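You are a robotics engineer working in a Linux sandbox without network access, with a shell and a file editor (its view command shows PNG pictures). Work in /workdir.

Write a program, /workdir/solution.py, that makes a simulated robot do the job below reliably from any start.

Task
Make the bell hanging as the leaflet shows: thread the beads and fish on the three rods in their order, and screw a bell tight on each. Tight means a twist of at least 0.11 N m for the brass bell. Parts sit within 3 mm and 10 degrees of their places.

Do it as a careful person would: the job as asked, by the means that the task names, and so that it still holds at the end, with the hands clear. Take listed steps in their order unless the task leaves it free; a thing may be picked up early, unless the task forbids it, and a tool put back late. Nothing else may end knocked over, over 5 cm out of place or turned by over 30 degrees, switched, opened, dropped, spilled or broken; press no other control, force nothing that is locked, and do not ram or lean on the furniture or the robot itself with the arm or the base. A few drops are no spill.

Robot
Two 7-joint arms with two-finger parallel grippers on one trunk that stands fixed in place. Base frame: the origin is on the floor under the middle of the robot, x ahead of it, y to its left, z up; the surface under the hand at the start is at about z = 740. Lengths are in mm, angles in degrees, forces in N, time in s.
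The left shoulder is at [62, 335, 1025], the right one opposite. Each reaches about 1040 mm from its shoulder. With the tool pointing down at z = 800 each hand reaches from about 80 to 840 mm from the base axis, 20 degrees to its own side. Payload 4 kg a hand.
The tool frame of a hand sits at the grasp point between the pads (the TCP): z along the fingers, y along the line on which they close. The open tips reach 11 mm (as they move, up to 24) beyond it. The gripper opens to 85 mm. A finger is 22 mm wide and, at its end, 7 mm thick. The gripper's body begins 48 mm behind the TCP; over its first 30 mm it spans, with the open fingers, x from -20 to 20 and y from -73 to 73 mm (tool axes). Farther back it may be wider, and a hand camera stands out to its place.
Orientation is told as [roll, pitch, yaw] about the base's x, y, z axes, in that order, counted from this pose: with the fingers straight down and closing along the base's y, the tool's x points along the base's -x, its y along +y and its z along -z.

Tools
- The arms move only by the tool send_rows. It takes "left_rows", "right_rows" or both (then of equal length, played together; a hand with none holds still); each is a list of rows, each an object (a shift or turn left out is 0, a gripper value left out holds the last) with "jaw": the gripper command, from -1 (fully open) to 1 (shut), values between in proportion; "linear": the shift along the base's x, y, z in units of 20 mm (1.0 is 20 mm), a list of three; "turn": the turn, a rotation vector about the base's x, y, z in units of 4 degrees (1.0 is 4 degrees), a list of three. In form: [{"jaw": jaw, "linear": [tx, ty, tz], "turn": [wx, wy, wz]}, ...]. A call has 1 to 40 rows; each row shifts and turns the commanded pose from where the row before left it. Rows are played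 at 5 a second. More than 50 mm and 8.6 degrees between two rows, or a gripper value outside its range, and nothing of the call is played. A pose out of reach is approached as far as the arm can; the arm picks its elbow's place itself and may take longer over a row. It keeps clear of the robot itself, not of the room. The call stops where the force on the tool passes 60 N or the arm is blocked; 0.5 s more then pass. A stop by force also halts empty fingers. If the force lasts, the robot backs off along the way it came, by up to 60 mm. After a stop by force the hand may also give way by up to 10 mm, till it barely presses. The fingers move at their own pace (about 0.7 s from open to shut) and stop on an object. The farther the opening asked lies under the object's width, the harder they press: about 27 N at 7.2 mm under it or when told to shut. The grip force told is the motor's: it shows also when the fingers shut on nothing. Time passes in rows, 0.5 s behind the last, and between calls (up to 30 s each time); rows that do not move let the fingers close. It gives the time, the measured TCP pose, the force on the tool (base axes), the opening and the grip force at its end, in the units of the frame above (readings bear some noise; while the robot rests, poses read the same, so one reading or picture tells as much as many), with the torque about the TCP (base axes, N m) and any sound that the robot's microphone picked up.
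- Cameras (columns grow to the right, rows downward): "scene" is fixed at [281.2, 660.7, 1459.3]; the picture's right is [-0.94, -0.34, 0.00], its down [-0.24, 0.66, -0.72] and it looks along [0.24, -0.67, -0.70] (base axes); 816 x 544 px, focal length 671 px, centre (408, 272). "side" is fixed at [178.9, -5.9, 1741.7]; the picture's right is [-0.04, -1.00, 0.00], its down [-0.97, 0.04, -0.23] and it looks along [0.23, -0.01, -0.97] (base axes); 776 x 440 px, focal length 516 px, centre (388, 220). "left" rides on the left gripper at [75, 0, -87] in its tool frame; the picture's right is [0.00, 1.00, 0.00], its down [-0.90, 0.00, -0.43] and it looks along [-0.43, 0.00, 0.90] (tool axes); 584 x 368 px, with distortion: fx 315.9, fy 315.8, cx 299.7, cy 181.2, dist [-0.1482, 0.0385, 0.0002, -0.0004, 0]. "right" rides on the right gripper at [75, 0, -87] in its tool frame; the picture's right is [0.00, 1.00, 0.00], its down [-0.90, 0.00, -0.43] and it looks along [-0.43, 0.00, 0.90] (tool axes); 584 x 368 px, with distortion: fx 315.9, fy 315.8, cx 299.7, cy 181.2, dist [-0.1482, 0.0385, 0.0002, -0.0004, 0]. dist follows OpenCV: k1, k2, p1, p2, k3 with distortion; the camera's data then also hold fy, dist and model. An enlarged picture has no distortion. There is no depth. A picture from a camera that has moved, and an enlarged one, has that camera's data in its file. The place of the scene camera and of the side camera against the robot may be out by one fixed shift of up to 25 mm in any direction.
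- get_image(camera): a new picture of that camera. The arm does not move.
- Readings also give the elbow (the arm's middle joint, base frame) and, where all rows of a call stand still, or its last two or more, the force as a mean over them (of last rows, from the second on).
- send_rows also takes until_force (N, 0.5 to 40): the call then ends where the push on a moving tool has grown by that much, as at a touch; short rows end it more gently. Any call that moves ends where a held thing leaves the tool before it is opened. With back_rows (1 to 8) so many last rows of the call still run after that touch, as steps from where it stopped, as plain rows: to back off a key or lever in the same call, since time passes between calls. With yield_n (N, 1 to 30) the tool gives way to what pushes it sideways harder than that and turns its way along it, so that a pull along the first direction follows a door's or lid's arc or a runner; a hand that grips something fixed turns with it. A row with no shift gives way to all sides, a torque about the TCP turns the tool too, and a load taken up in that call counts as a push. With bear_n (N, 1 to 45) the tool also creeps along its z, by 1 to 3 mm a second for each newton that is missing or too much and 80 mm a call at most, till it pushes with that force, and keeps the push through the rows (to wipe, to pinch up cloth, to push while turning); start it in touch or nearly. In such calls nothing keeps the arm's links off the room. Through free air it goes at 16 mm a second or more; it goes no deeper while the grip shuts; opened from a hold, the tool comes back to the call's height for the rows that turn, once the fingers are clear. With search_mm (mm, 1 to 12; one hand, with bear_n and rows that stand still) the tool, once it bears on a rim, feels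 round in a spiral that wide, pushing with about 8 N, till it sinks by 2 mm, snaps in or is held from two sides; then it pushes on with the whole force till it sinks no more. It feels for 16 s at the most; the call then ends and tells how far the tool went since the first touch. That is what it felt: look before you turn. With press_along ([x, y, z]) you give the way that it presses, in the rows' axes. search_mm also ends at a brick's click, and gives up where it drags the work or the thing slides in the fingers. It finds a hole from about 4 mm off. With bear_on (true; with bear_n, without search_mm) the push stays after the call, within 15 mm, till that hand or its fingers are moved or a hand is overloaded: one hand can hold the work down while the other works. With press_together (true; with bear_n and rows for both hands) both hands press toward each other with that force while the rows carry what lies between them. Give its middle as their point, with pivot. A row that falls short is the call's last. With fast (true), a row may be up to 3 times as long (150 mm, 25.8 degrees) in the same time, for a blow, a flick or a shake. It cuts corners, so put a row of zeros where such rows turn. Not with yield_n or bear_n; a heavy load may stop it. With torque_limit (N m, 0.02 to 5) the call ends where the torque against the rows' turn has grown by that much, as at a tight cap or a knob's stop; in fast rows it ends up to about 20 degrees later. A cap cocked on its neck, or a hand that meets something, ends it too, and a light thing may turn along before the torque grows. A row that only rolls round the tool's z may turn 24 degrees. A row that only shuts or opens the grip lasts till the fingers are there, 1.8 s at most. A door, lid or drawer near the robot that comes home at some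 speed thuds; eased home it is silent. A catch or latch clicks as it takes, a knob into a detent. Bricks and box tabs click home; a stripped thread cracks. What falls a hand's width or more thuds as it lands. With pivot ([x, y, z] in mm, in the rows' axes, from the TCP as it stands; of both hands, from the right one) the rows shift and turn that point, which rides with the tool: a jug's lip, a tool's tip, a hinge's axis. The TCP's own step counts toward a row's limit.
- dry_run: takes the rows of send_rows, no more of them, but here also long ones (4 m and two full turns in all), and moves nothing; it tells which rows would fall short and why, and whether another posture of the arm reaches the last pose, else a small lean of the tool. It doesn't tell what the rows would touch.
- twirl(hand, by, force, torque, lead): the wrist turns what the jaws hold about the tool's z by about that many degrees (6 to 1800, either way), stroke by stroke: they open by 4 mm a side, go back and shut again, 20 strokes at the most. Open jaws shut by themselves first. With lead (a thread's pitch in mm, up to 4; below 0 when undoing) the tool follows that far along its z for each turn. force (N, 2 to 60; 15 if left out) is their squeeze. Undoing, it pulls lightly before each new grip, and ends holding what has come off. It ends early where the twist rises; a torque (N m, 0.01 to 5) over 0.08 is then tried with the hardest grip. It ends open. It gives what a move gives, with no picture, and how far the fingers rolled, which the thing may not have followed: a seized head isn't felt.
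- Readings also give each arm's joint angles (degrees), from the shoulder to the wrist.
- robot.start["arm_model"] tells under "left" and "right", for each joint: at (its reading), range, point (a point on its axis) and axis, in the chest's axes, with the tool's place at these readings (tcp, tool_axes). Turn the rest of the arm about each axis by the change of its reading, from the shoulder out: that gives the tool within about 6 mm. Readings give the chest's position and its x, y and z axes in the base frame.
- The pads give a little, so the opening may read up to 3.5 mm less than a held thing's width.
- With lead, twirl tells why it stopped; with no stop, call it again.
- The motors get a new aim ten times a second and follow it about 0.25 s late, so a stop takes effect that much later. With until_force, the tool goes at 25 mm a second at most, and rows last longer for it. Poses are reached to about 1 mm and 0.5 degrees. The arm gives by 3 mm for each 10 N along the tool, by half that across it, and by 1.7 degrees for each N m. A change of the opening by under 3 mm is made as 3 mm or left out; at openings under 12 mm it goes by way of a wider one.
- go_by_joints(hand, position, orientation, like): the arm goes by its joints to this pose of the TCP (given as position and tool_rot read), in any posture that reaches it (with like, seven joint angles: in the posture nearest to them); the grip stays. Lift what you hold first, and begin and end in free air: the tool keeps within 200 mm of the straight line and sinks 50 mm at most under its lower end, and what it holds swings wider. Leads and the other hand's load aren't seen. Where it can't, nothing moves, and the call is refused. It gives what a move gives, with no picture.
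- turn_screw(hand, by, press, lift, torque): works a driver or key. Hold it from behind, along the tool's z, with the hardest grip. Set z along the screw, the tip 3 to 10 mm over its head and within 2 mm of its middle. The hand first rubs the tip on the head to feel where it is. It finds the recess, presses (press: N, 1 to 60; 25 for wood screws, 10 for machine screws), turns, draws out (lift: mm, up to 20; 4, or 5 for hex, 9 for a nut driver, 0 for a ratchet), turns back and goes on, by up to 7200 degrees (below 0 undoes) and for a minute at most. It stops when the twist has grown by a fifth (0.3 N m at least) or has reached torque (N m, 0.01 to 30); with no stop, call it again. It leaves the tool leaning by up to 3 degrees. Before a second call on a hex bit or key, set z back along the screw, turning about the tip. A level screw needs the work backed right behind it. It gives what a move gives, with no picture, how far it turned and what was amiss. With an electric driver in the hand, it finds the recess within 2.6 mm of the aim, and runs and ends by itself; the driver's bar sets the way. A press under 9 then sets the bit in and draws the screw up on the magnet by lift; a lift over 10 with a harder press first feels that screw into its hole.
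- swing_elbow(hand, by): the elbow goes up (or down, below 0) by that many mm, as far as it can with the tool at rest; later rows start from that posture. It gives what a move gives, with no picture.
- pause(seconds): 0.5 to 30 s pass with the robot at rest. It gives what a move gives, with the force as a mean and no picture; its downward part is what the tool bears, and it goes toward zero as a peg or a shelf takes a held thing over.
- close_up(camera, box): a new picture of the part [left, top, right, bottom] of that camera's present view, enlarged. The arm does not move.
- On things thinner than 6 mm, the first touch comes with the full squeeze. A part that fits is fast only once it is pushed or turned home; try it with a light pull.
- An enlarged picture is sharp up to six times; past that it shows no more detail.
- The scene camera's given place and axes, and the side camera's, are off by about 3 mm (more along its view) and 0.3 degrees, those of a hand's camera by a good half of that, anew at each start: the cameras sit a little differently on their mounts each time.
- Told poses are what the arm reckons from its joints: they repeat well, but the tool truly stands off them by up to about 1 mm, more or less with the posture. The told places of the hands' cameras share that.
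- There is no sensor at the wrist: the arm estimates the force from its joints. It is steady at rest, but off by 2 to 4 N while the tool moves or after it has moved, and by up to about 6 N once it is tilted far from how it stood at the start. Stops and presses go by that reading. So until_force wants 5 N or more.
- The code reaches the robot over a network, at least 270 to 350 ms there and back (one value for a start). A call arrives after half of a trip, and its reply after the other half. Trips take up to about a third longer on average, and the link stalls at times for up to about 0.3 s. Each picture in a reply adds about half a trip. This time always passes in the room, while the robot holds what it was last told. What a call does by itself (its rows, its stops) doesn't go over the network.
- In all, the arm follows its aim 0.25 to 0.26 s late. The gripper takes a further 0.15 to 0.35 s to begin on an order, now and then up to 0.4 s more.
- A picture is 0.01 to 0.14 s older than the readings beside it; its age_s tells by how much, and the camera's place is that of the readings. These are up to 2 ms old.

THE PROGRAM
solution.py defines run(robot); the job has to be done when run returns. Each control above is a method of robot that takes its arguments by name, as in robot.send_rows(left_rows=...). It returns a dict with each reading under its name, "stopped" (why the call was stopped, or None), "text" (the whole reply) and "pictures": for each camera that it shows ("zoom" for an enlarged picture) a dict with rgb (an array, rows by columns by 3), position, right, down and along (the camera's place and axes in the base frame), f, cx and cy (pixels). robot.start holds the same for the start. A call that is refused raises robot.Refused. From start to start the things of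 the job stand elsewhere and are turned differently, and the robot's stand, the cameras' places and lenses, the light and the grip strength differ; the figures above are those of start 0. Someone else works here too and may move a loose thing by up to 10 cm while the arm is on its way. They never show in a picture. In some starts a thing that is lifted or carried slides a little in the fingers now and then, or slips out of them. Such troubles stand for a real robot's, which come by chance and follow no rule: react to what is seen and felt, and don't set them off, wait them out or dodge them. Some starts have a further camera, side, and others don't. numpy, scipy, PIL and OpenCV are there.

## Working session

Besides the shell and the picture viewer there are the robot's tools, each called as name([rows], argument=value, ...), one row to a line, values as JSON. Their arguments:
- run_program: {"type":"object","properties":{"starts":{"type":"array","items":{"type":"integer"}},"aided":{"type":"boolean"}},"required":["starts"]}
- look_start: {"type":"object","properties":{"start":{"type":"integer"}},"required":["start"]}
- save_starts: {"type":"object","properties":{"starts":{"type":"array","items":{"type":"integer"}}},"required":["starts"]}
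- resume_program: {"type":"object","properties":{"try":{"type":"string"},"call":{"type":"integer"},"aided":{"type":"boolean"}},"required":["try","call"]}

Start 0 reads:
t: 0.0
left_position: [538.6, 71.0, 1075.4]
left_tool_rot: [0.0, 0.0, 0.1]
left_ft_force: [0.0, 0.0, 0.0]
left_torque: [0.0, 0.0, 0.0]
left_finger_gap: 85.1
left_gripper_force: 0.1
left_joint angles: [18.0, 35.0, -22.5, 54.8, 12.7, 92.3, 143.7]
left_elbow: [289.0, 262.0, 1371.1]
right_position: [460.5, -288.6, 1033.2]
right_tool_rot: [0.0, 0.0, 0.0]
right_ft_force: [0.0, 0.0, 0.0]
right_torque: [0.0, 0.0, 0.0]
right_finger_gap: 85.1
right_gripper_force: 0.2
right_joint angles: [-42.8, 38.0, -85.2, 91.2, 38.0, 86.0, 135.9]
right_elbow: [239.1, -511.0, 1360.0]
chest position: [0.1, 0.1, 1024.8]
chest axes: [[1.0, 0.0004, 0.0], [-0.0004, 1.0, 0.0], [0.0, 0.0, 1.0]]
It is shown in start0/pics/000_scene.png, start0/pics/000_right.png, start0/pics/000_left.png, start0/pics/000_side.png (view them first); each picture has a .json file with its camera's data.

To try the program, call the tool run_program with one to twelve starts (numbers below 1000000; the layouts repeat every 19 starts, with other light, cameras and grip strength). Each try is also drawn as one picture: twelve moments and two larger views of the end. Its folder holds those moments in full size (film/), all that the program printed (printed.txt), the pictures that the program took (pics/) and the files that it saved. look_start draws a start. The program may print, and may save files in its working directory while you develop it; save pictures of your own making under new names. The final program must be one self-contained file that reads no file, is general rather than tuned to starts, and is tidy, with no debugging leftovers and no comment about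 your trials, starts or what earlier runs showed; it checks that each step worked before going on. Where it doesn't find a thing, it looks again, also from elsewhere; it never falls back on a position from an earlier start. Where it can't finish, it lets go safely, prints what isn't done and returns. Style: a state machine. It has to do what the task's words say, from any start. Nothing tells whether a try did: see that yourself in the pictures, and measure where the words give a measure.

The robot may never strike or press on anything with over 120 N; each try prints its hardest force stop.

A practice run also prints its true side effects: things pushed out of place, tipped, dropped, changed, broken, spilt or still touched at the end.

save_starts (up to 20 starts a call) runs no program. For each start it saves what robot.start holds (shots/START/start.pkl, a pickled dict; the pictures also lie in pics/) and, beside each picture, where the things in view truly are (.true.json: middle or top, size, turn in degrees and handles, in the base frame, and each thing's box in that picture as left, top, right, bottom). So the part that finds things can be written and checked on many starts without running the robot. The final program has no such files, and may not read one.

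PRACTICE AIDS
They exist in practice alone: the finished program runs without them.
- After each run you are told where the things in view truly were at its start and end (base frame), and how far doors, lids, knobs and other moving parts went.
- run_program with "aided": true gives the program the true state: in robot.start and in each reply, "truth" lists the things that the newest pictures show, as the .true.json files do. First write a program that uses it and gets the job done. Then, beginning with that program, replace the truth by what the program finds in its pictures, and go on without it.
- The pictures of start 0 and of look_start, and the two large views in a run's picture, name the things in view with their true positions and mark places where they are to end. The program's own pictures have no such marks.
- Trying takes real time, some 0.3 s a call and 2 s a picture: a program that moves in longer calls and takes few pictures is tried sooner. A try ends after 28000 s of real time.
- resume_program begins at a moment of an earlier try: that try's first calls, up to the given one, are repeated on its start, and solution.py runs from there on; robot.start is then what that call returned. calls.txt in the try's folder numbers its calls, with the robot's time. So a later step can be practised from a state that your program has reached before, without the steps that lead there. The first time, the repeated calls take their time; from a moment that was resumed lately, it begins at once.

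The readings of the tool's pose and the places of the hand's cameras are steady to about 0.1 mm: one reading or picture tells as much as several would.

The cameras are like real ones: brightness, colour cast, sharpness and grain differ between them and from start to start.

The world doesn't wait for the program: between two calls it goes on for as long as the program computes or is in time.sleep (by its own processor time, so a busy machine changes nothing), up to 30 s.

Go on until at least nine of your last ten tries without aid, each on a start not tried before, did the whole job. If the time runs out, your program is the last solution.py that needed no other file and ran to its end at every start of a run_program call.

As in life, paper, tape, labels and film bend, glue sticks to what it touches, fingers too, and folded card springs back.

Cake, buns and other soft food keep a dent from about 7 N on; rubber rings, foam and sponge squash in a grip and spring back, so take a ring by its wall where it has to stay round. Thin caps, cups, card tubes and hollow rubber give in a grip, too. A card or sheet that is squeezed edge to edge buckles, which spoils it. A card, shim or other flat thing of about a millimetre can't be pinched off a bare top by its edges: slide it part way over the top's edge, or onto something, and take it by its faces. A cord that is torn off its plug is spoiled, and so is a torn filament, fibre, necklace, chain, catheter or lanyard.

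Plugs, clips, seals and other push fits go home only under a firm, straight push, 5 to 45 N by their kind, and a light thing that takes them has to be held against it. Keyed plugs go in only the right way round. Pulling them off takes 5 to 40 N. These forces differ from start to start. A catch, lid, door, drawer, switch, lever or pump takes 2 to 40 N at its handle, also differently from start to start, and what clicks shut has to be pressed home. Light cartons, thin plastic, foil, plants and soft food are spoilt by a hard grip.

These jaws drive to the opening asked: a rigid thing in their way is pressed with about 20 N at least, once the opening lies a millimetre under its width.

```bash
cd /workdir; ls -laR . | head -50; cat start0/pics/*.json; nproc; free -g; python3 -V
```

```text
.:
total 16
drwxr-xr-x  4 agent agent 4096 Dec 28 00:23 .
drwxr-xr-x 22 root  root  4096 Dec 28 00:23 ..
drwxr-xr-x  2 agent agent 4096 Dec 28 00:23 pics
drwxr-xr-x  3 agent agent 4096 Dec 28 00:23 start0

./pics:
total 8
drwxr-xr-x 2 agent agent 4096 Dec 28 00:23 .
drwxr-xr-x 4 agent agent 4096 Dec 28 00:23 ..

./start0:
total 12
drwxr-xr-x 3 agent agent 4096 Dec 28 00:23 .
drwxr-xr-x 4 agent agent 4096 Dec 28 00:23 ..
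drwxr-xr-x 2 agent agent 4096 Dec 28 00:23 pics

./start0/pics:
total 1744
drwxr-xr-x 2 agent agent   4096 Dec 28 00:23 .
drwxr-xr-x 3 agent agent   4096 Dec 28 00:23 ..
-rw-r--r-- 1 agent agent    273 Jan  1  1970 000_left.json
-rw-r--r-- 1 agent agent 326756 Jan  1  1970 000_left.png
-rw-r--r-- 1 agent agent    270 Jan  1  1970 000_right.json
-rw-r--r-- 1 agent agent 330760 Jan  1  1970 000_right.png
-rw-r--r-- 1 agent agent    197 Jan  1  1970 000_scene.json
-rw-r--r-- 1 agent agent 622625 Jan  1  1970 000_scene.png
-rw-r--r-- 1 agent agent    196 Jan  1  1970 000_side.json
-rw-r--r-- 1 agent agent 474974 Jan  1  1970 000_side.png
{"position": [463.3, 71.4, 1163.9], "right": [0.0008, 1.0, -0.0011], "down": [0.9036, -0.0002, 0.4284], "along": [0.4284, -0.0014, -0.9036], "f": 315.9, "cx": 299.7, "cy": 181.2, "fy": 315.8, "dist": [-0.1482, 0.0385, 0.0002, -0.0004, 0], "model": "radial", "age_s": 0.114}{"position": [385.8, -287.4, 1120.0], "right": [0.0015, 1.0, -0.0007], "down": [0.9029, -0.001, 0.43], "along": [0.43, -0.0014, -0.9029], "f": 315.9, "cx": 299.7, "cy": 181.2, "fy": 315.8, "dist": [-0.1482, 0.0385, 0.0002, -0.0004, 0], "model": "radial", "age_s": 0.105}{"position": [281.2, 660.7, 1459.3], "right": [-0.9409, -0.3386, 0.0], "down": [-0.2361, 0.6562, -0.7167], "along": [0.2427, -0.6744, -0.6974], "f": 670.9, "cx": 408.0, "cy": 272.0, "age_s": 0.129}{"position": [178.9, -5.9, 1741.7], "right": [-0.0382, -0.9993, 0.0], "down": [-0.9727, 0.0372, -0.2289], "along": [0.2287, -0.0087, -0.9735], "f": 516.1, "cx": 388.0, "cy": 220.0, "age_s": 0.103}2
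               total        used        free      shared  buff/cache   available
Mem:               3           0           3           0           0           3
Swap:              0           0           0
Python 3.13.15
```

View /workdir/start0/pics/000_scene.png

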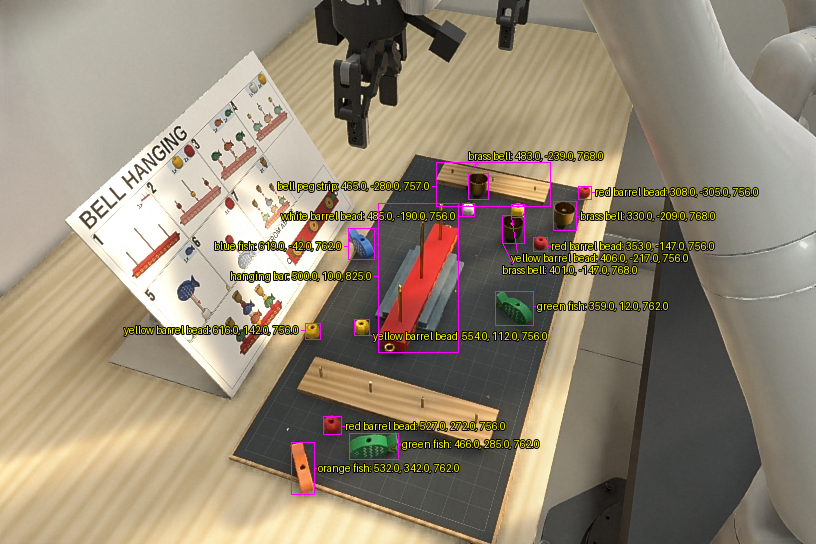

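View /workdir/start0/pics/000_right.png

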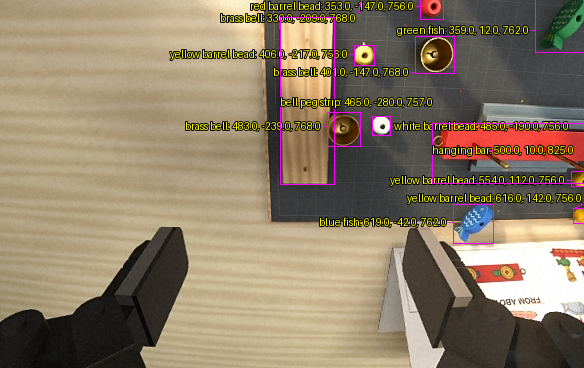

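View /workdir/start0/pics/000_left.png

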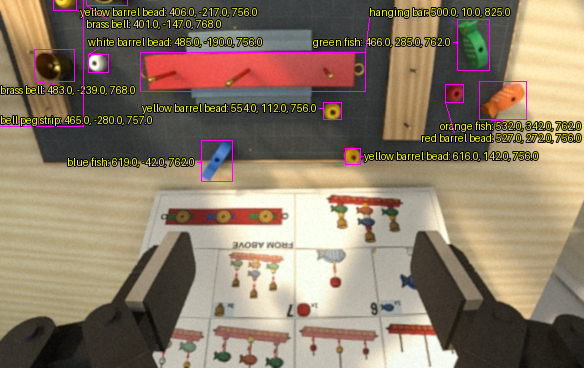

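View /workdir/start0/pics/000_side.png

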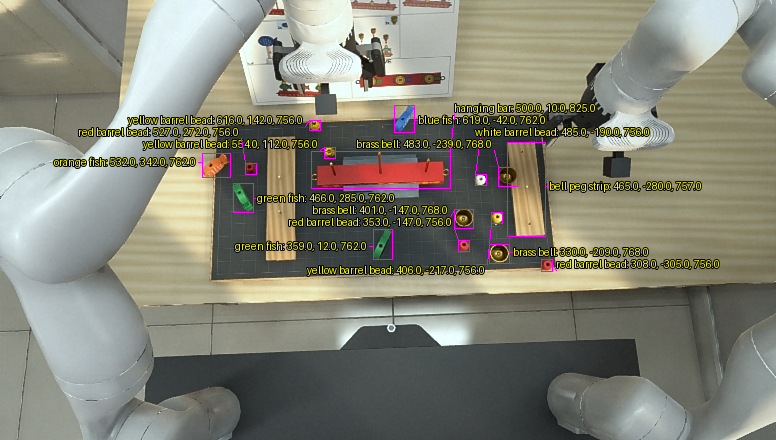

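save_starts(starts=[0,1,2,3,4,5,6,7,8,9,10,11,12,13,14,15,16,17,18])

```text
shots/0: start.pkl, pics/000_scene.true.json, pics/000_right.true.json, pics/000_left.true.json, pics/000_side.true.json
shots/1: start.pkl, pics/000_scene.true.json, pics/000_right.true.json, pics/000_left.true.json, pics/000_side.true.json
shots/2: start.pkl, pics/000_scene.true.json, pics/000_right.true.json, pics/000_left.true.json, pics/000_side.true.json
shots/3: start.pkl, pics/000_scene.true.json, pics/000_right.true.json, pics/000_left.true.json, pics/000_side.true.json
shots/4: start.pkl, pics/000_scene.true.json, pics/000_right.true.json, pics/000_left.true.json, pics/000_side.true.json
shots/5: start.pkl, pics/000_scene.true.json, pics/000_right.true.json, pics/000_left.true.json, pics/000_side.true.json
shots/6: start.pkl, pics/000_scene.true.json, pics/000_right.true.json, pics/000_left.true.json, pics/000_side.true.json
shots/7: start.pkl, pics/000_scene.true.json, pics/000_right.true.json, pics/000_left.true.json, pics/000_side.true.json
shots/8: start.pkl, pics/000_scene.true.json, pics/000_right.true.json, pics/000_left.true.json, pics/000_side.true.json
shots/9: start.pkl, pics/000_scene.true.json, pics/000_right.true.json, pics/000_left.true.json, pics/000_side.true.json
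shots/10: start.pkl, pics/000_scene.true.json, pics/000_right.true.json, pics/000_left.true.json, pics/000_side.true.json
shots/11: start.pkl, pics/000_scene.true.json, pics/000_right.true.json, pics/000_left.true.json, pics/000_side.true.json
shots/12: start.pkl, pics/000_scene.true.json, pics/000_right.true.json, pics/000_left.true.json, pics/000_side.true.json
shots/13: start.pkl, pics/000_scene.true.json, pics/000_right.true.json, pics/000_left.true.json, pics/000_side.true.json
shots/14: start.pkl, pics/000_scene.true.json, pics/000_right.true.json, pics/000_left.true.json, pics/000_side.true.json
shots/15: start.pkl, pics/000_scene.true.json, pics/000_right.true.json, pics/000_left.true.json, pics/000_side.true.json
shots/16: start.pkl, pics/000_scene.true.json, pics/000_right.true.json, pics/000_left.true.json, pics/000_side.true.json
shots/17: start.pkl, pics/000_scene.true.json, pics/000_right.true.json, pics/000_left.true.json, pics/000_side.true.json
shots/18: start.pkl, pics/000_scene.true.json, pics/000_right.true.json, pics/000_left.true.json, pics/000_side.true.json
```

```bash
cd /workdir; ls -la shots/*/pics | head -60; cat shots/0/pics/000_scene.true.json; python3 -c "
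import pickle
d=pickle.load(open('shots/0/start.pkl','rb'))
for k,v in d.items():
    if k=='pictures':
        for c,p in v.items(): print(c,{kk:(vv.shape if kk=='rgb' else vv) for kk,vv in p.items()})
    else: print(k,':',v)
"; pip list 2>/dev/null
```

```text
shots/0/pics:
total 1756
drwxr-xr-x 2 agent agent   4096 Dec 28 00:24 .
drwxr-xr-x 3 agent agent   4096 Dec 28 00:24 ..
-rw-r--r-- 1 agent agent    273 Jan  1  1970 000_left.json
-rw-r--r-- 1 agent agent 325385 Jan  1  1970 000_left.png
-rw-r--r-- 1 agent agent   2649 Jan  1  1970 000_left.true.json
-rw-r--r-- 1 agent agent    270 Jan  1  1970 000_right.json
-rw-r--r-- 1 agent agent 330362 Jan  1  1970 000_right.png
-rw-r--r-- 1 agent agent   2660 Jan  1  1970 000_right.true.json
-rw-r--r-- 1 agent agent    197 Jan  1  1970 000_scene.json
-rw-r--r-- 1 agent agent 624635 Jan  1  1970 000_scene.png
-rw-r--r-- 1 agent agent   2786 Jan  1  1970 000_scene.true.json
-rw-r--r-- 1 agent agent    196 Jan  1  1970 000_side.json
-rw-r--r-- 1 agent agent 470537 Jan  1  1970 000_side.png
-rw-r--r-- 1 agent agent   2786 Jan  1  1970 000_side.true.json

shots/1/pics:
total 1820
drwxr-xr-x 2 agent agent   4096 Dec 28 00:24 .
drwxr-xr-x 3 agent agent   4096 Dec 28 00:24 ..
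-rw-r--r-- 1 agent agent    272 Jan  1  1970 000_left.json
-rw-r--r-- 1 agent agent 346912 Jan  1  1970 000_left.png
-rw-r--r-- 1 agent agent   2751 Jan  1  1970 000_left.true.json
-rw-r--r-- 1 agent agent    272 Jan  1  1970 000_right.json
-rw-r--r-- 1 agent agent 314994 Jan  1  1970 000_right.png
-rw-r--r-- 1 agent agent   2705 Jan  1  1970 000_right.true.json
-rw-r--r-- 1 agent agent    195 Jan  1  1970 000_scene.json
-rw-r--r-- 1 agent agent 635144 Jan  1  1970 000_scene.png
-rw-r--r-- 1 agent agent   2792 Jan  1  1970 000_scene.true.json
-rw-r--r-- 1 agent agent    196 Jan  1  1970 000_side.json
-rw-r--r-- 1 agent agent 516743 Jan  1  1970 000_side.png
-rw-r--r-- 1 agent agent   2791 Jan  1  1970 000_side.true.json

shots/10/pics:
total 1632
drwxr-xr-x 2 agent agent   4096 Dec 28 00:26 .
drwxr-xr-x 3 agent agent   4096 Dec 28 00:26 ..
-rw-r--r-- 1 agent agent    274 Jan  1  1970 000_left.json
-rw-r--r-- 1 agent agent 265209 Jan  1  1970 000_left.png
-rw-r--r-- 1 agent agent   2726 Jan  1  1970 000_left.true.json
-rw-r--r-- 1 agent agent    271 Jan  1  1970 000_right.json
-rw-r--r-- 1 agent agent 278203 Jan  1  1970 000_right.png
-rw-r--r-- 1 agent agent   2598 Jan  1  1970 000_right.true.json
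-rw-r--r-- 1 agent agent    193 Jan  1  1970 000_scene.json
-rw-r--r-- 1 agent agent 634336 Jan  1  1970 000_scene.png
-rw-r--r-- 1 agent agent   2782 Jan  1  1970 000_scene.true.json
-rw-r--r-- 1 agent agent    193 Jan  1  1970 000_side.json
-rw-r--r-- 1 agent agent 449060 Jan  1  1970 000_side.png
-rw-r--r-- 1 agent agent   2782 Jan  1  1970 000_side.true.json

shots/11/pics:
total 1796
drwxr-xr-x 2 agent agent   4096 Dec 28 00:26 .
drwxr-xr-x 3 agent agent   4096 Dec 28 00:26 ..
-rw-r--r-- 1 agent agent    272 Jan  1  1970 000_left.json
-rw-r--r-- 1 agent agent 327617 Jan  1  1970 000_left.png
-rw-r--r-- 1 agent agent   2759 Jan  1  1970 000_left.true.json
-rw-r--r-- 1 agent agent    271 Jan  1  1970 000_right.json
-rw-r--r-- 1 agent agent 274418 Jan  1  1970 000_right.png
{"time_s": 0.0, "things": [{"name": "red barrel bead", "centre": [353.0, -147.0, 756.0], "size": [22.0, 22.0, 17.0], "yaw": -17.0, "tilt": 0, "foot_top_z": [748.0, 765.0], "box": [533, 237, 547, 251]}, {"name": "green fish", "centre": [466.0, 285.0, 762.0], "size": [57.0, 14.0, 29.0], "yaw": -152.0, "tilt": 0, "foot_top_z": [748.0, 777.0], "box": [349, 433, 398, 459]}, {"name": "yellow barrel bead", "centre": [554.0, 112.0, 756.0], "size": [22.0, 22.0, 17.0], "yaw": 0.0, "tilt": 0, "foot_top_z": [748.0, 765.0], "box": [354, 319, 369, 335]}, {"name": "yellow barrel bead", "centre": [406.0, -217.0, 756.0], "size": [22.0, 22.0, 17.0], "yaw": 138.0, "tilt": 0, "foot_top_z": [748.0, 765.0], "box": [511, 204, 524, 217]}, {"name": "orange fish", "centre": [532.0, 342.0, 762.0], "size": [57.0, 14.0, 29.0], "yaw": -52.0, "tilt": 0, "foot_top_z": [748.0, 777.0], "box": [291, 442, 314, 494]}, {"name": "white barrel bead", "centre": [485.0, -190.0, 756.0], "size": [22.0, 22.0, 17.0], "yaw": -90.0, "tilt": 0, "foot_top_z":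 [748.0, 765.0], "box": [462, 203, 474, 216]}, {"name": "blue fish", "centre": [619.0, -42.0, 762.0], "size": [57.0, 14.0, 29.0], "yaw": -36.0, "tilt": 0, "foot_top_z": [748.0, 777.0], "box": [348, 228, 374, 259]}, {"name": "red barrel bead", "centre": [527.0, 272.0, 756.0], "size": [22.0, 22.0, 17.0], "yaw": -75.0, "tilt": 0, "foot_top_z": [748.0, 765.0], "box": [323, 416, 341, 434]}, {"name": "red barrel bead", "centre": [308.0, -305.0, 756.0], "size": [22.0, 22.0, 17.0], "yaw": -56.0, "tilt": 0, "foot_top_z": [748.0, 765.0], "box": [578, 186, 591, 199]}, {"name": "green fish", "centre": [359.0, 12.0, 762.0], "size": [57.0, 14.0, 29.0], "yaw": -27.0, "tilt": 0, "foot_top_z": [748.0, 777.0], "box": [495, 291, 533, 325]}, {"name": "yellow barrel bead", "centre": [616.0, 142.0, 756.0], "size": [22.0, 22.0, 17.0], "yaw": 62.0, "tilt": 0, "foot_top_z": [748.0, 765.0], "box": [305, 323, 320, 339]}, {"name": "brass bell", "centre": [401.0, -147.0, 768.0], "size": [34.0, 34.0, 40.0], "yaw": 86.0, "tilt": 0, "foot_top_z": [748.0, 788.0], "box": [502, 215, 524, 243]}, {"name": "brass bell", "centre": [483.0, -239.0, 768.0], "size": [34.0, 34.0, 40.0], "yaw": 32.0, "tilt": 0, "foot_top_z": [748.0, 788.0], "box": [468, 173, 488, 199]}, {"name": "brass bell", "centre": [330.0, -209.0, 768.0], "size": [34.0, 34.0, 40.0], "yaw": 36.0, "tilt": 0, "foot_top_z": [748.0, 788.0], "box": [553, 201, 576, 230]}, {"name": "bell peg strip", "centre": [465.0, -280.0, 757.0], "size": [56.0, 194.0, 18.0], "yaw": -90.0, "tilt": 0, "foot_top_z": [748.0, 766.0], "box": [436, 162, 550, 206]}, {"name": "hanging bar", "centre": [500.0, 10.0, 825.0], "size": [281.0, 40.0, 137.0], "yaw": -90.0, "tilt": 0, "foot_top_z": [757.0, 894.0], "box": [378, 203, 458, 352]}]}stopped : None
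text : t: 0.0
left_position: [538.6, 71.0, 1075.4]
left_tool_rot: [0.0, 0.0, 0.1]
left_ft_force: [0.0, 0.0, 0.0]
left_torque: [0.0, 0.0, 0.0]
left_finger_gap: 85.1
left_gripper_force: 0.1
left_joint angles: [18.0, 35.0, -22.5, 54.8, 12.7, 92.3, 143.7]
left_elbow: [289.0, 262.0, 1371.1]
right_position: [460.5, -288.6, 1033.2]
right_tool_rot: [0.0, 0.0, 0.0]
right_ft_force: [0.0, 0.0, 0.0]
right_torque: [0.0, 0.0, 0.0]
right_finger_gap: 85.1
right_gripper_force: 0.2
right_joint angles: [-42.8, 38.0, -85.2, 91.2, 38.0, 86.0, 135.9]
right_elbow: [239.1, -511.0, 1360.0]
chest position: [0.1, 0.1, 1024.8]
chest axes: [[1.0, 0.0004, 0.0], [-0.0004, 1.0, 0.0], [0.0, 0.0, 1.0]]
t : 0.0
left_position : [538.6, 71.0, 1075.4]
left_tool_rot : [0.0, 0.0, 0.1]
left_ft_force : [0.0, 0.0, 0.0]
left_torque : [0.0, 0.0, 0.0]
left_finger_gap : 85.1
left_gripper_force : 0.1
left_joint angles : [18.0, 35.0, -22.5, 54.8, 12.7, 92.3, 143.7]
left_elbow : [289.0, 262.0, 1371.1]
right_position : [460.5, -288.6, 1033.2]
right_tool_rot : [0.0, 0.0, 0.0]
right_ft_force : [0.0, 0.0, 0.0]
right_torque : [0.0, 0.0, 0.0]
right_finger_gap : 85.1
right_gripper_force : 0.2
right_joint angles : [-42.8, 38.0, -85.2, 91.2, 38.0, 86.0, 135.9]
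right_elbow : [239.1, -511.0, 1360.0]
chest position : [0.1, 0.1, 1024.8]
chest axes : [[1.0, 0.0004, 0.0], [-0.0004, 1.0, 0.0], [0.0, 0.0, 1.0]]
scene {'position': array([ 281.2,  660.7, 1459.3]), 'right': array([-0.9409, -0.3386,  0.    ]), 'down': array([-0.2361,  0.6562, -0.7167]), 'along': array([ 0.2427, -0.6744, -0.6974]), 'f': 670.9, 'cx': 408.0, 'cy': 272.0, 'age_s': 0.129, 'rgb': (544, 816, 3)}
right {'position': array([ 385.8, -287.4, 1120. ]), 'right': array([ 1.5e-03,  1.0e+00, -7.0e-04]), 'down': array([ 0.9029, -0.001 ,  0.43  ]), 'along': array([ 0.43  , -0.0014, -0.9029]), 'f': 315.9, 'cx': 299.7, 'cy': 181.2, 'fy': 315.8, 'dist': array([-0.1482,  0.0385,  0.0002, -0.0004,  0.    ]), 'model': 'radial', 'age_s': 0.105, 'rgb': (368, 584, 3)}
left {'position': array([ 463.3,   71.4, 1163.9]), 'right': array([ 8.0e-04,  1.0e+00, -1.1e-03]), 'down': array([ 9.036e-01, -2.000e-04,  4.284e-01]), 'along': array([ 0.4284, -0.0014, -0.9036]), 'f': 315.9, 'cx': 299.7, 'cy': 181.2, 'fy': 315.8, 'dist': array([-0.1482,  0.0385,  0.0002, -0.0004,  0.    ]), 'model': 'radial', 'age_s': 0.114, 'rgb': (368, 584, 3)}
side {'position': array([ 178.9,   -5.9, 1741.7]), 'right': array([-0.0382, -0.9993,  0.    ]), 'down': array([-0.9727,  0.0372, -0.2289]), 'along': array([ 0.2287, -0.0087, -0.9735]), 'f': 516.1, 'cx': 388.0, 'cy': 220.0, 'age_s': 0.103, 'rgb': (440, 776, 3)}
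arm_model : {'left': {'at': [17.96, 34.99, -22.54, 54.79, 12.67, 92.31, 143.75], 'range': [[-175.0, 175.0], [-126.0, 126.0], [-175.0, 175.0], [2.0, 145.0], [-175.0, 175.0], [-117.0, 117.0], [-175.0, 175.0]], 'point': [[60.0, 330.0, -128.4], [61.7, 335.1, 0.0], [178.4, 304.0, 172.4], [289.4, 261.8, 346.1], [453.7, 133.8, 355.8], [539.0, 71.1, 360.0], [538.8, 70.9, 192.6]], 'axis': [[0.0, 0.0, -1.0], [0.3083, 0.9513, 0.0], [0.5455, -0.1768, 0.8193], [0.5835, 0.7818, -0.2198], [0.8061, -0.5904, 0.0397], [0.5909, 0.8067, -0.0006], [-0.0008, -0.0001, -1.0]], 'slides': [False, False, False, False, False, False, False], 'tcp': [538.7, 70.9, 50.5], 'tool_axes': [[-1.0, -0.0006, 0.0008], [-0.0006, 1.0, -0.0001], [-0.0008, -0.0001, -1.0]]}, 'right': {'at': [-42.84, 38.0, -85.17, 91.2, 37.96, 86.05, 135.9], 'range': [[-175.0, 175.0], [-126.0, 126.0], [-175.0, 175.0], [2.0, 145.0], [-175.0, 175.0], [-117.0, 117.0], [-175.0, 175.0]], 'point': [[60.0, -330.0, -128.4], [56.3, -333.9, 0.0], [147.0, -426.7, 165.8], [238.6, -511.0, 335.5], [384.7, -362.5, 325.2], [460.5, -288.8, 317.9], [460.5, -288.7, 150.5]], 'axis': [[0.0, 0.0, 1.0], [0.68, 0.7332, 0.0], [-0.4514, 0.4186, -0.788], [-0.5185, 0.5957, 0.6134], [-0.7167, -0.6941, 0.0683], [-0.6957, 0.7183, -0.0004], [-0.0007, -0.0002, 1.0]], 'slides': [False, False, False, False, False, False, False], 'tcp': [460.6, -288.7, 8.4], 'tool_axes': [[-1.0, 0.0002, -0.0007], [0.0002, 1.0, 0.0002], [0.0007, 0.0002, -1.0]]}}
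```

```bash
cd /workdir; mkdir -p dev view; cat > dev/mont.py <<'E'
import sys,cv2,numpy as np
def mont(files,out,cols=2,scale=1.0):
    ims=[cv2.imread(f) for f in files]
    ims=[cv2.resize(i,None,fx=scale,fy=scale,interpolation=cv2.INTER_AREA if scale<1 else cv2.INTER_CUBIC) for i in ims]
    h=max(i.shape[0] for i in ims);w=max(i.shape[1] for i in ims)
    rows=(len(ims)+cols-1)//cols
    M=np.zeros((rows*h,cols*w,3),np.uint8)
    for k,i in enumerate(ims):
        M[k//cols*h:k//cols*h+i.shape[0],k%cols*w:k%cols*w+i.shape[1]]=i
    cv2.imwrite(out,M)
if __name__=='__main__':
    mont(sys.argv[4:],sys.argv[1],int(sys.argv[2]),float(sys.argv[3]))
E
python3 dev/mont.py view/a.png 2 1 shots/{1,2,3,4,5,6}/pics/000_scene.png
python3 - <<'E'
import json,pickle,collections
for s in range(19):
    d=pickle.load(open(f'shots/{s}/start.pkl','rb'))
    t=json.load(open(f'shots/{s}/pics/000_scene.true.json'))['things']
    print(s,list(d['pictures']),d['left_position'],d['right_position'],d['left_tool_rot'],d['pictures']['scene']['position'],d['chest position'])
    c=collections.Counter(x['name'] for x in t)
    print('   ',dict(sorted(c.items())))
    for x in t:
        if x['name'] in('hanging bar','bell peg strip') : print('    ',x)
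E
```

```text
0 ['scene', 'right', 'left', 'side'] [538.6, 71.0, 1075.4] [460.5, -288.6, 1033.2] [0.0, 0.0, 0.1] [ 281.2  660.7 1459.3] [0.1, 0.1, 1024.8]
    {'bell peg strip': 1, 'blue fish': 1, 'brass bell': 3, 'green fish': 2, 'hanging bar': 1, 'orange fish': 1, 'red barrel bead': 3, 'white barrel bead': 1, 'yellow barrel bead': 3}
     {'name': 'bell peg strip', 'centre': [465.0, -280.0, 757.0], 'size': [56.0, 194.0, 18.0], 'yaw': -90.0, 'tilt': 0, 'foot_top_z': [748.0, 766.0], 'box': [436, 162, 550, 206]}
     {'name': 'hanging bar', 'centre': [500.0, 10.0, 825.0], 'size': [281.0, 40.0, 137.0], 'yaw': -90.0, 'tilt': 0, 'foot_top_z': [757.0, 894.0], 'box': [378, 203, 458, 352]}
1 ['scene', 'right', 'left', 'side'] [431.5, 156.6, 1053.0] [489.6, -236.1, 1010.1] [0.1, 0.0, 0.0] [ 824.3 -471.2 1505.6] [0.0, 0.2, 1024.7]
    {'bell peg strip': 1, 'blue fish': 1, 'brass bell': 3, 'fish peg strip': 1, 'green fish': 2, 'orange fish': 1, 'red barrel bead': 3, 'white barrel bead': 1, 'yellow barrel bead': 3}
     {'name': 'bell peg strip', 'centre': [665.0, -280.0, 757.0], 'size': [56.0, 194.0, 18.0], 'yaw': -90.0, 'tilt': 0, 'foot_top_z': [748.0, 766.0], 'box': [264, 494, 385, 544]}
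2 ['scene', 'right', 'left', 'side'] [434.3, 149.9, 1058.8] [410.6, -207.0, 1101.0] [0.0, 0.1, 0.0] [ -38.3 -393.4 1474.9] [0.1, -0.1, 1024.6]
    {'bar holder': 1, 'blue fish': 1, 'brass bell': 3, 'green fish': 2, 'hanging bar': 1, 'orange fish': 1, 'red barrel bead': 3, 'white barrel bead': 1, 'yellow barrel bead': 3}
     {'name': 'hanging bar', 'centre': [450.0, 60.0, 825.0], 'size': [281.0, 40.0, 137.0], 'yaw': -90.0, 'tilt': 0, 'foot_top_z': [757.0, 894.0], 'box': [354, 230, 504, 369]}
3 ['scene', 'right', 'left', 'side'] [450.2, 93.2, 1084.5] [458.0, -292.8, 1024.7] [0.0, 0.0, 0.1] [  58.6 -440.1 1525.2] [0.1, 0.1, 1024.9]
    {'bell peg strip': 1, 'blue fish': 1, 'brass bell': 3, 'green fish': 2, 'hanging bar': 1, 'orange fish': 1, 'red barrel bead': 3, 'white barrel bead': 1, 'yellow barrel bead': 3}
     {'name': 'bell peg strip', 'centre': [415.0, -280.0, 757.0], 'size': [56.0, 194.0, 18.0], 'yaw': -90.0, 'tilt': 0, 'foot_top_z': [748.0, 766.0], 'box': [506, 402, 662, 526]}
     {'name': 'hanging bar', 'centre': [450.0, 10.0, 825.0], 'size': [281.0, 40.0, 137.0], 'yaw': -90.0, 'tilt': 0, 'foot_top_z': [757.0, 894.0], 'box': [410, 198, 536, 352]}
4 ['scene', 'right', 'left', 'side'] [445.9, 108.0, 1044.0] [458.5, -291.7, 1103.6] [0.0, 0.1, 0.0] [ 344.2  719.2 1385.9] [-0.0, -0.1, 1024.8]
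    {'blue fish': 1, 'brass bell': 3, 'fish peg strip': 1, 'green fish': 2, 'hanging bar': 1, 'orange fish': 1, 'red barrel bead': 3, 'white barrel bead': 1, 'yellow barrel bead': 3}
     {'name': 'hanging bar', 'centre': [500.0, -40.0, 825.0], 'size': [281.0, 40.0, 137.0], 'yaw': -90.0, 'tilt': 0, 'foot_top_z': [757.0, 894.0], 'box': [331, 172, 391, 327]}
5 ['scene', 'right', 'left', 'side'] [487.2, 240.6, 1024.9] [483.2, -249.0, 1016.9] [0.0, 0.0, 0.0] [ 137.5 -410.8 1585.6] [0.1, -0.0, 1024.8]
    {'bell peg strip': 1, 'blue fish': 1, 'brass bell': 3, 'fish peg strip': 1, 'green fish': 2, 'orange fish': 1, 'red barrel bead': 3, 'white barrel bead': 1, 'yellow barrel bead': 3}
     {'name': 'bell peg strip', 'centre': [415.0, -230.0, 757.0], 'size': [56.0, 194.0, 18.0], 'yaw': -90.0, 'tilt': 0, 'foot_top_z': [748.0, 766.0], 'box': [470, 394, 613, 486]}
6 ['scene', 'right', 'left', 'side'] [517.7, 346.2, 1022.1] [447.9, -103.3, 1117.3] [0.0, 0.0, 0.1] [ 185.8 -522.1 1356.1] [-0.1, -0.0, 1024.7]
    {'blue fish': 1, 'brass bell': 3, 'fish peg strip': 1, 'green fish': 2, 'hanging bar': 1, 'orange fish': 1, 'red barrel bead': 3, 'white barrel bead': 1, 'yellow barrel bead': 3}
     {'name': 'hanging bar', 'centre': [450.0, 110.0, 825.0], 'size': [281.0, 40.0, 137.0], 'yaw': -90.0, 'tilt': 0, 'foot_top_z': [757.0, 894.0], 'box': [340, 220, 442, 380]}
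7 ['scene', 'right', 'left', 'side'] [476.4, 374.5, 1039.0] [452.5, -83.4, 1035.7] [0.1, -0.1, 0.2] [ 351.5  834.4 1392.8] [0.1, 0.1, 1024.8]
    {'bell peg strip': 1, 'blue fish': 1, 'brass bell': 3, 'fish peg strip': 1, 'green fish': 2, 'orange fish': 1, 'red barrel bead': 3, 'white barrel bead': 1, 'yellow barrel bead': 3}
     {'name': 'bell peg strip', 'centre': [415.0, -180.0, 757.0], 'size': [56.0, 194.0, 18.0], 'yaw': -90.0, 'tilt': 0, 'foot_top_z': [748.0, 766.0], 'box': [377, 183, 486, 210]}
8 ['scene', 'right', 'left', 'side'] [517.2, 166.5, 1041.1] [401.8, -223.7, 1095.0] [0.0, 0.0, 0.0] [ 242.2 -706.9 1504.8] [0.0, 0.1, 1024.7]
    {'blue fish': 1, 'brass bell': 3, 'fish peg strip': 1, 'green fish': 2, 'hanging bar': 1, 'orange fish': 1, 'red barrel bead': 3, 'white barrel bead': 1, 'yellow barrel bead': 3}
     {'name': 'hanging bar', 'centre': [500.0, 10.0, 825.0], 'size': [281.0, 40.0, 137.0], 'yaw': -90.0, 'tilt': 0, 'foot_top_z': [757.0, 894.0], 'box': [363, 194, 446, 334]}
9 ['scene', 'right', 'left', 'side'] [455.8, 61.9, 1118.4] [428.7, -334.1, 1113.8] [0.0, 0.0, 0.0] [ 184.7  696.2 1347.5] [-0.0, 0.0, 1024.8]
    {'bell peg strip': 1, 'blue fish': 1, 'brass bell': 3, 'green fish': 2, 'hanging bar': 1, 'orange fish': 1, 'red barrel bead': 3, 'white barrel bead': 1, 'yellow barrel bead': 3}
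     {'name': 'hanging bar', 'centre': [450.0, 10.0, 825.0], 'size': [281.0, 40.0, 137.0], 'yaw': -90.0, 'tilt': 0, 'foot_top_z': [757.0, 894.0], 'box': [341, 251, 444, 414]}
     {'name': 'bell peg strip', 'centre': [415.0, -280.0, 757.0], 'size': [56.0, 194.0, 18.0], 'yaw': -90.0, 'tilt': 0, 'foot_top_z': [748.0, 766.0], 'box': [423, 223, 551, 268]}
10 ['scene', 'right', 'left', 'side'] [463.5, 283.7, 1019.0] [536.7, -83.9, 1009.5] [0.0, 0.0, 0.0] [  88.  -286.5 1589.1] [0.1, 0.0, 1024.8]
    {'bell peg strip': 1, 'blue fish': 1, 'brass bell': 3, 'fish peg strip': 1, 'green fish': 2, 'orange fish': 1, 'red barrel bead': 3, 'white barrel bead': 1, 'yellow barrel bead': 3}
     {'name': 'bell peg strip', 'centre': [515.0, -130.0, 757.0], 'size': [56.0, 194.0, 18.0], 'yaw': -90.0, 'tilt': 0, 'foot_top_z': [748.0, 766.0], 'box': [518, 364, 642, 473]}
11 ['scene', 'right', 'left', 'side'] [454.7, 68.0, 1088.3] [434.0, -327.4, 1056.9] [-0.1, 0.1, 0.0] [ 242.5  657.9 1408.8] [-0.1, 0.1, 1024.8]
    {'bell peg strip': 1, 'blue fish': 1, 'brass bell': 3, 'green fish': 2, 'hanging bar': 1, 'orange fish': 1, 'red barrel bead': 3, 'white barrel bead': 1, 'yellow barrel bead': 3}
     {'name': 'bell peg strip', 'centre': [515.0, -330.0, 757.0], 'size': [56.0, 194.0, 18.0], 'yaw': -90.0, 'tilt': 0, 'foot_top_z': [748.0, 766.0], 'box': [405, 179, 518, 222]}
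     {'name': 'hanging bar', 'centre': [550.0, -40.0, 825.0], 'size': [281.0, 40.0, 137.0], 'yaw': -90.0, 'tilt': 0, 'foot_top_z': [757.0, 894.0], 'box': [328, 210, 420, 353]}
12 ['scene', 'right', 'left', 'side'] [455.0, 68.2, 1037.5] [398.2, -370.5, 1098.6] [0.0, 0.0, 0.3] [  60.7 -488.9 1530.9] [-0.3, -0.2, 1024.8]
    {'bar holder': 1, 'blue fish': 1, 'brass bell': 3, 'green fish': 2, 'hanging bar': 1, 'orange fish': 1, 'red barrel bead': 3, 'white barrel bead': 1, 'yellow barrel bead': 3}
     {'name': 'hanging bar', 'centre': [450.0, 10.0, 825.0], 'size': [281.0, 40.0, 137.0], 'yaw': -90.0, 'tilt': 0, 'foot_top_z': [757.0, 894.0], 'box': [348, 181, 474, 321]}
13 ['scene', 'right', 'left', 'side'] [494.0, 226.0, 1042.5] [426.8, -170.4, 1078.0] [-0.1, 0.0, 0.1] [ 753.8 -231.9 1572.7] [-0.1, 0.0, 1024.9]
    {'blue fish': 1, 'brass bell': 3, 'fish peg strip': 1, 'green fish': 2, 'hanging bar': 1, 'orange fish': 1, 'red barrel bead': 3, 'white barrel bead': 1, 'yellow barrel bead': 3}
     {'name': 'hanging bar', 'centre': [450.0, 60.0, 825.0], 'size': [281.0, 40.0, 137.0], 'yaw': -90.0, 'tilt': 0, 'foot_top_z': [757.0, 894.0], 'box': [333, 249, 463, 376]}
14 ['scene', 'right', 'left', 'side'] [504.1, 202.8, 1041.8] [459.0, -291.1, 1080.1] [0.0, 0.0, 0.0] [ 255.9  649.8 1437.1] [0.1, 0.1, 1024.7]
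    {'bell peg strip': 1, 'blue fish': 1, 'brass bell': 3, 'fish peg strip': 1, 'green fish': 2, 'orange fish': 1, 'red barrel bead': 3, 'white barrel bead': 1, 'yellow barrel bead': 3}
     {'name': 'bell peg strip', 'centre': [465.0, -330.0, 757.0], 'size': [56.0, 194.0, 18.0], 'yaw': -90.0, 'tilt': 0, 'foot_top_z': [748.0, 766.0], 'box': [422, 168, 524, 206]}
15 ['scene', 'right', 'left', 'side'] [470.0, 272.9, 1067.1] [444.2, -118.9, 1085.5] [0.0, 0.0, 0.1] [ 788.3 -408.9 1514.6] [0.0, 0.0, 1024.7]
    {'bell peg strip': 1, 'blue fish': 1, 'brass bell': 3, 'fish peg strip': 1, 'green fish': 2, 'orange fish': 1, 'red barrel bead': 3, 'white barrel bead': 1, 'yellow barrel bead': 3}
     {'name': 'bell peg strip', 'centre': [515.0, -230.0, 757.0], 'size': [56.0, 194.0, 18.0], 'yaw': -90.0, 'tilt': 0, 'foot_top_z': [748.0, 766.0], 'box': [248, 446, 395, 544]}
16 ['scene', 'right', 'left', 'side'] [542.1, 38.3, 1087.7] [457.4, -396.4, 1100.3] [0.0, 0.0, 0.0] [ 451.5  728.3 1432.7] [0.0, -0.0, 1024.9]
    {'bell hanging leaflet': 1, 'blue fish': 1, 'brass bell': 3, 'green fish': 2, 'hanging bar': 1, 'orange fish': 1, 'red barrel bead': 3, 'white barrel bead': 1, 'yellow barrel bead': 3}
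     {'name': 'hanging bar', 'centre': [450.0, 10.0, 825.0], 'size': [281.0, 40.0, 137.0], 'yaw': -90.0, 'tilt': 0, 'foot_top_z': [757.0, 894.0], 'box': [371, 202, 401, 343]}
17 ['scene', 'right', 'left', 'side'] [493.7, 226.9, 1055.5] [489.5, -237.3, 1063.0] [0.0, -0.1, 0.0] [ 226.4  616.7 1523.7] [0.2, 0.1, 1024.8]
    {'bell peg strip': 1, 'blue fish': 1, 'brass bell': 3, 'fish peg strip': 1, 'green fish': 2, 'orange fish': 1, 'red barrel bead': 3, 'white barrel bead': 1, 'yellow barrel bead': 3}
     {'name': 'bell peg strip', 'centre': [415.0, -230.0, 757.0], 'size': [56.0, 194.0, 18.0], 'yaw': -90.0, 'tilt': 0, 'foot_top_z': [748.0, 766.0], 'box': [415, 180, 512, 221]}
18 ['scene', 'right', 'left', 'side'] [479.4, 255.7, 1042.6] [441.0, -128.4, 1087.6] [0.0, 0.0, 0.0] [ 685.1 -285.2 1599.1] [-0.0, -0.1, 1024.9]
    {'blue fish': 1, 'brass bell': 3, 'fish peg strip': 1, 'green fish': 2, 'hanging bar': 1, 'orange fish': 1, 'red barrel bead': 3, 'white barrel bead': 1, 'yellow barrel bead': 3}
     {'name': 'hanging bar', 'centre': [500.0, 110.0, 825.0], 'size': [281.0, 40.0, 137.0], 'yaw': -90.0, 'tilt': 0, 'foot_top_z': [757.0, 894.0], 'box': [414, 262, 524, 399]}
```

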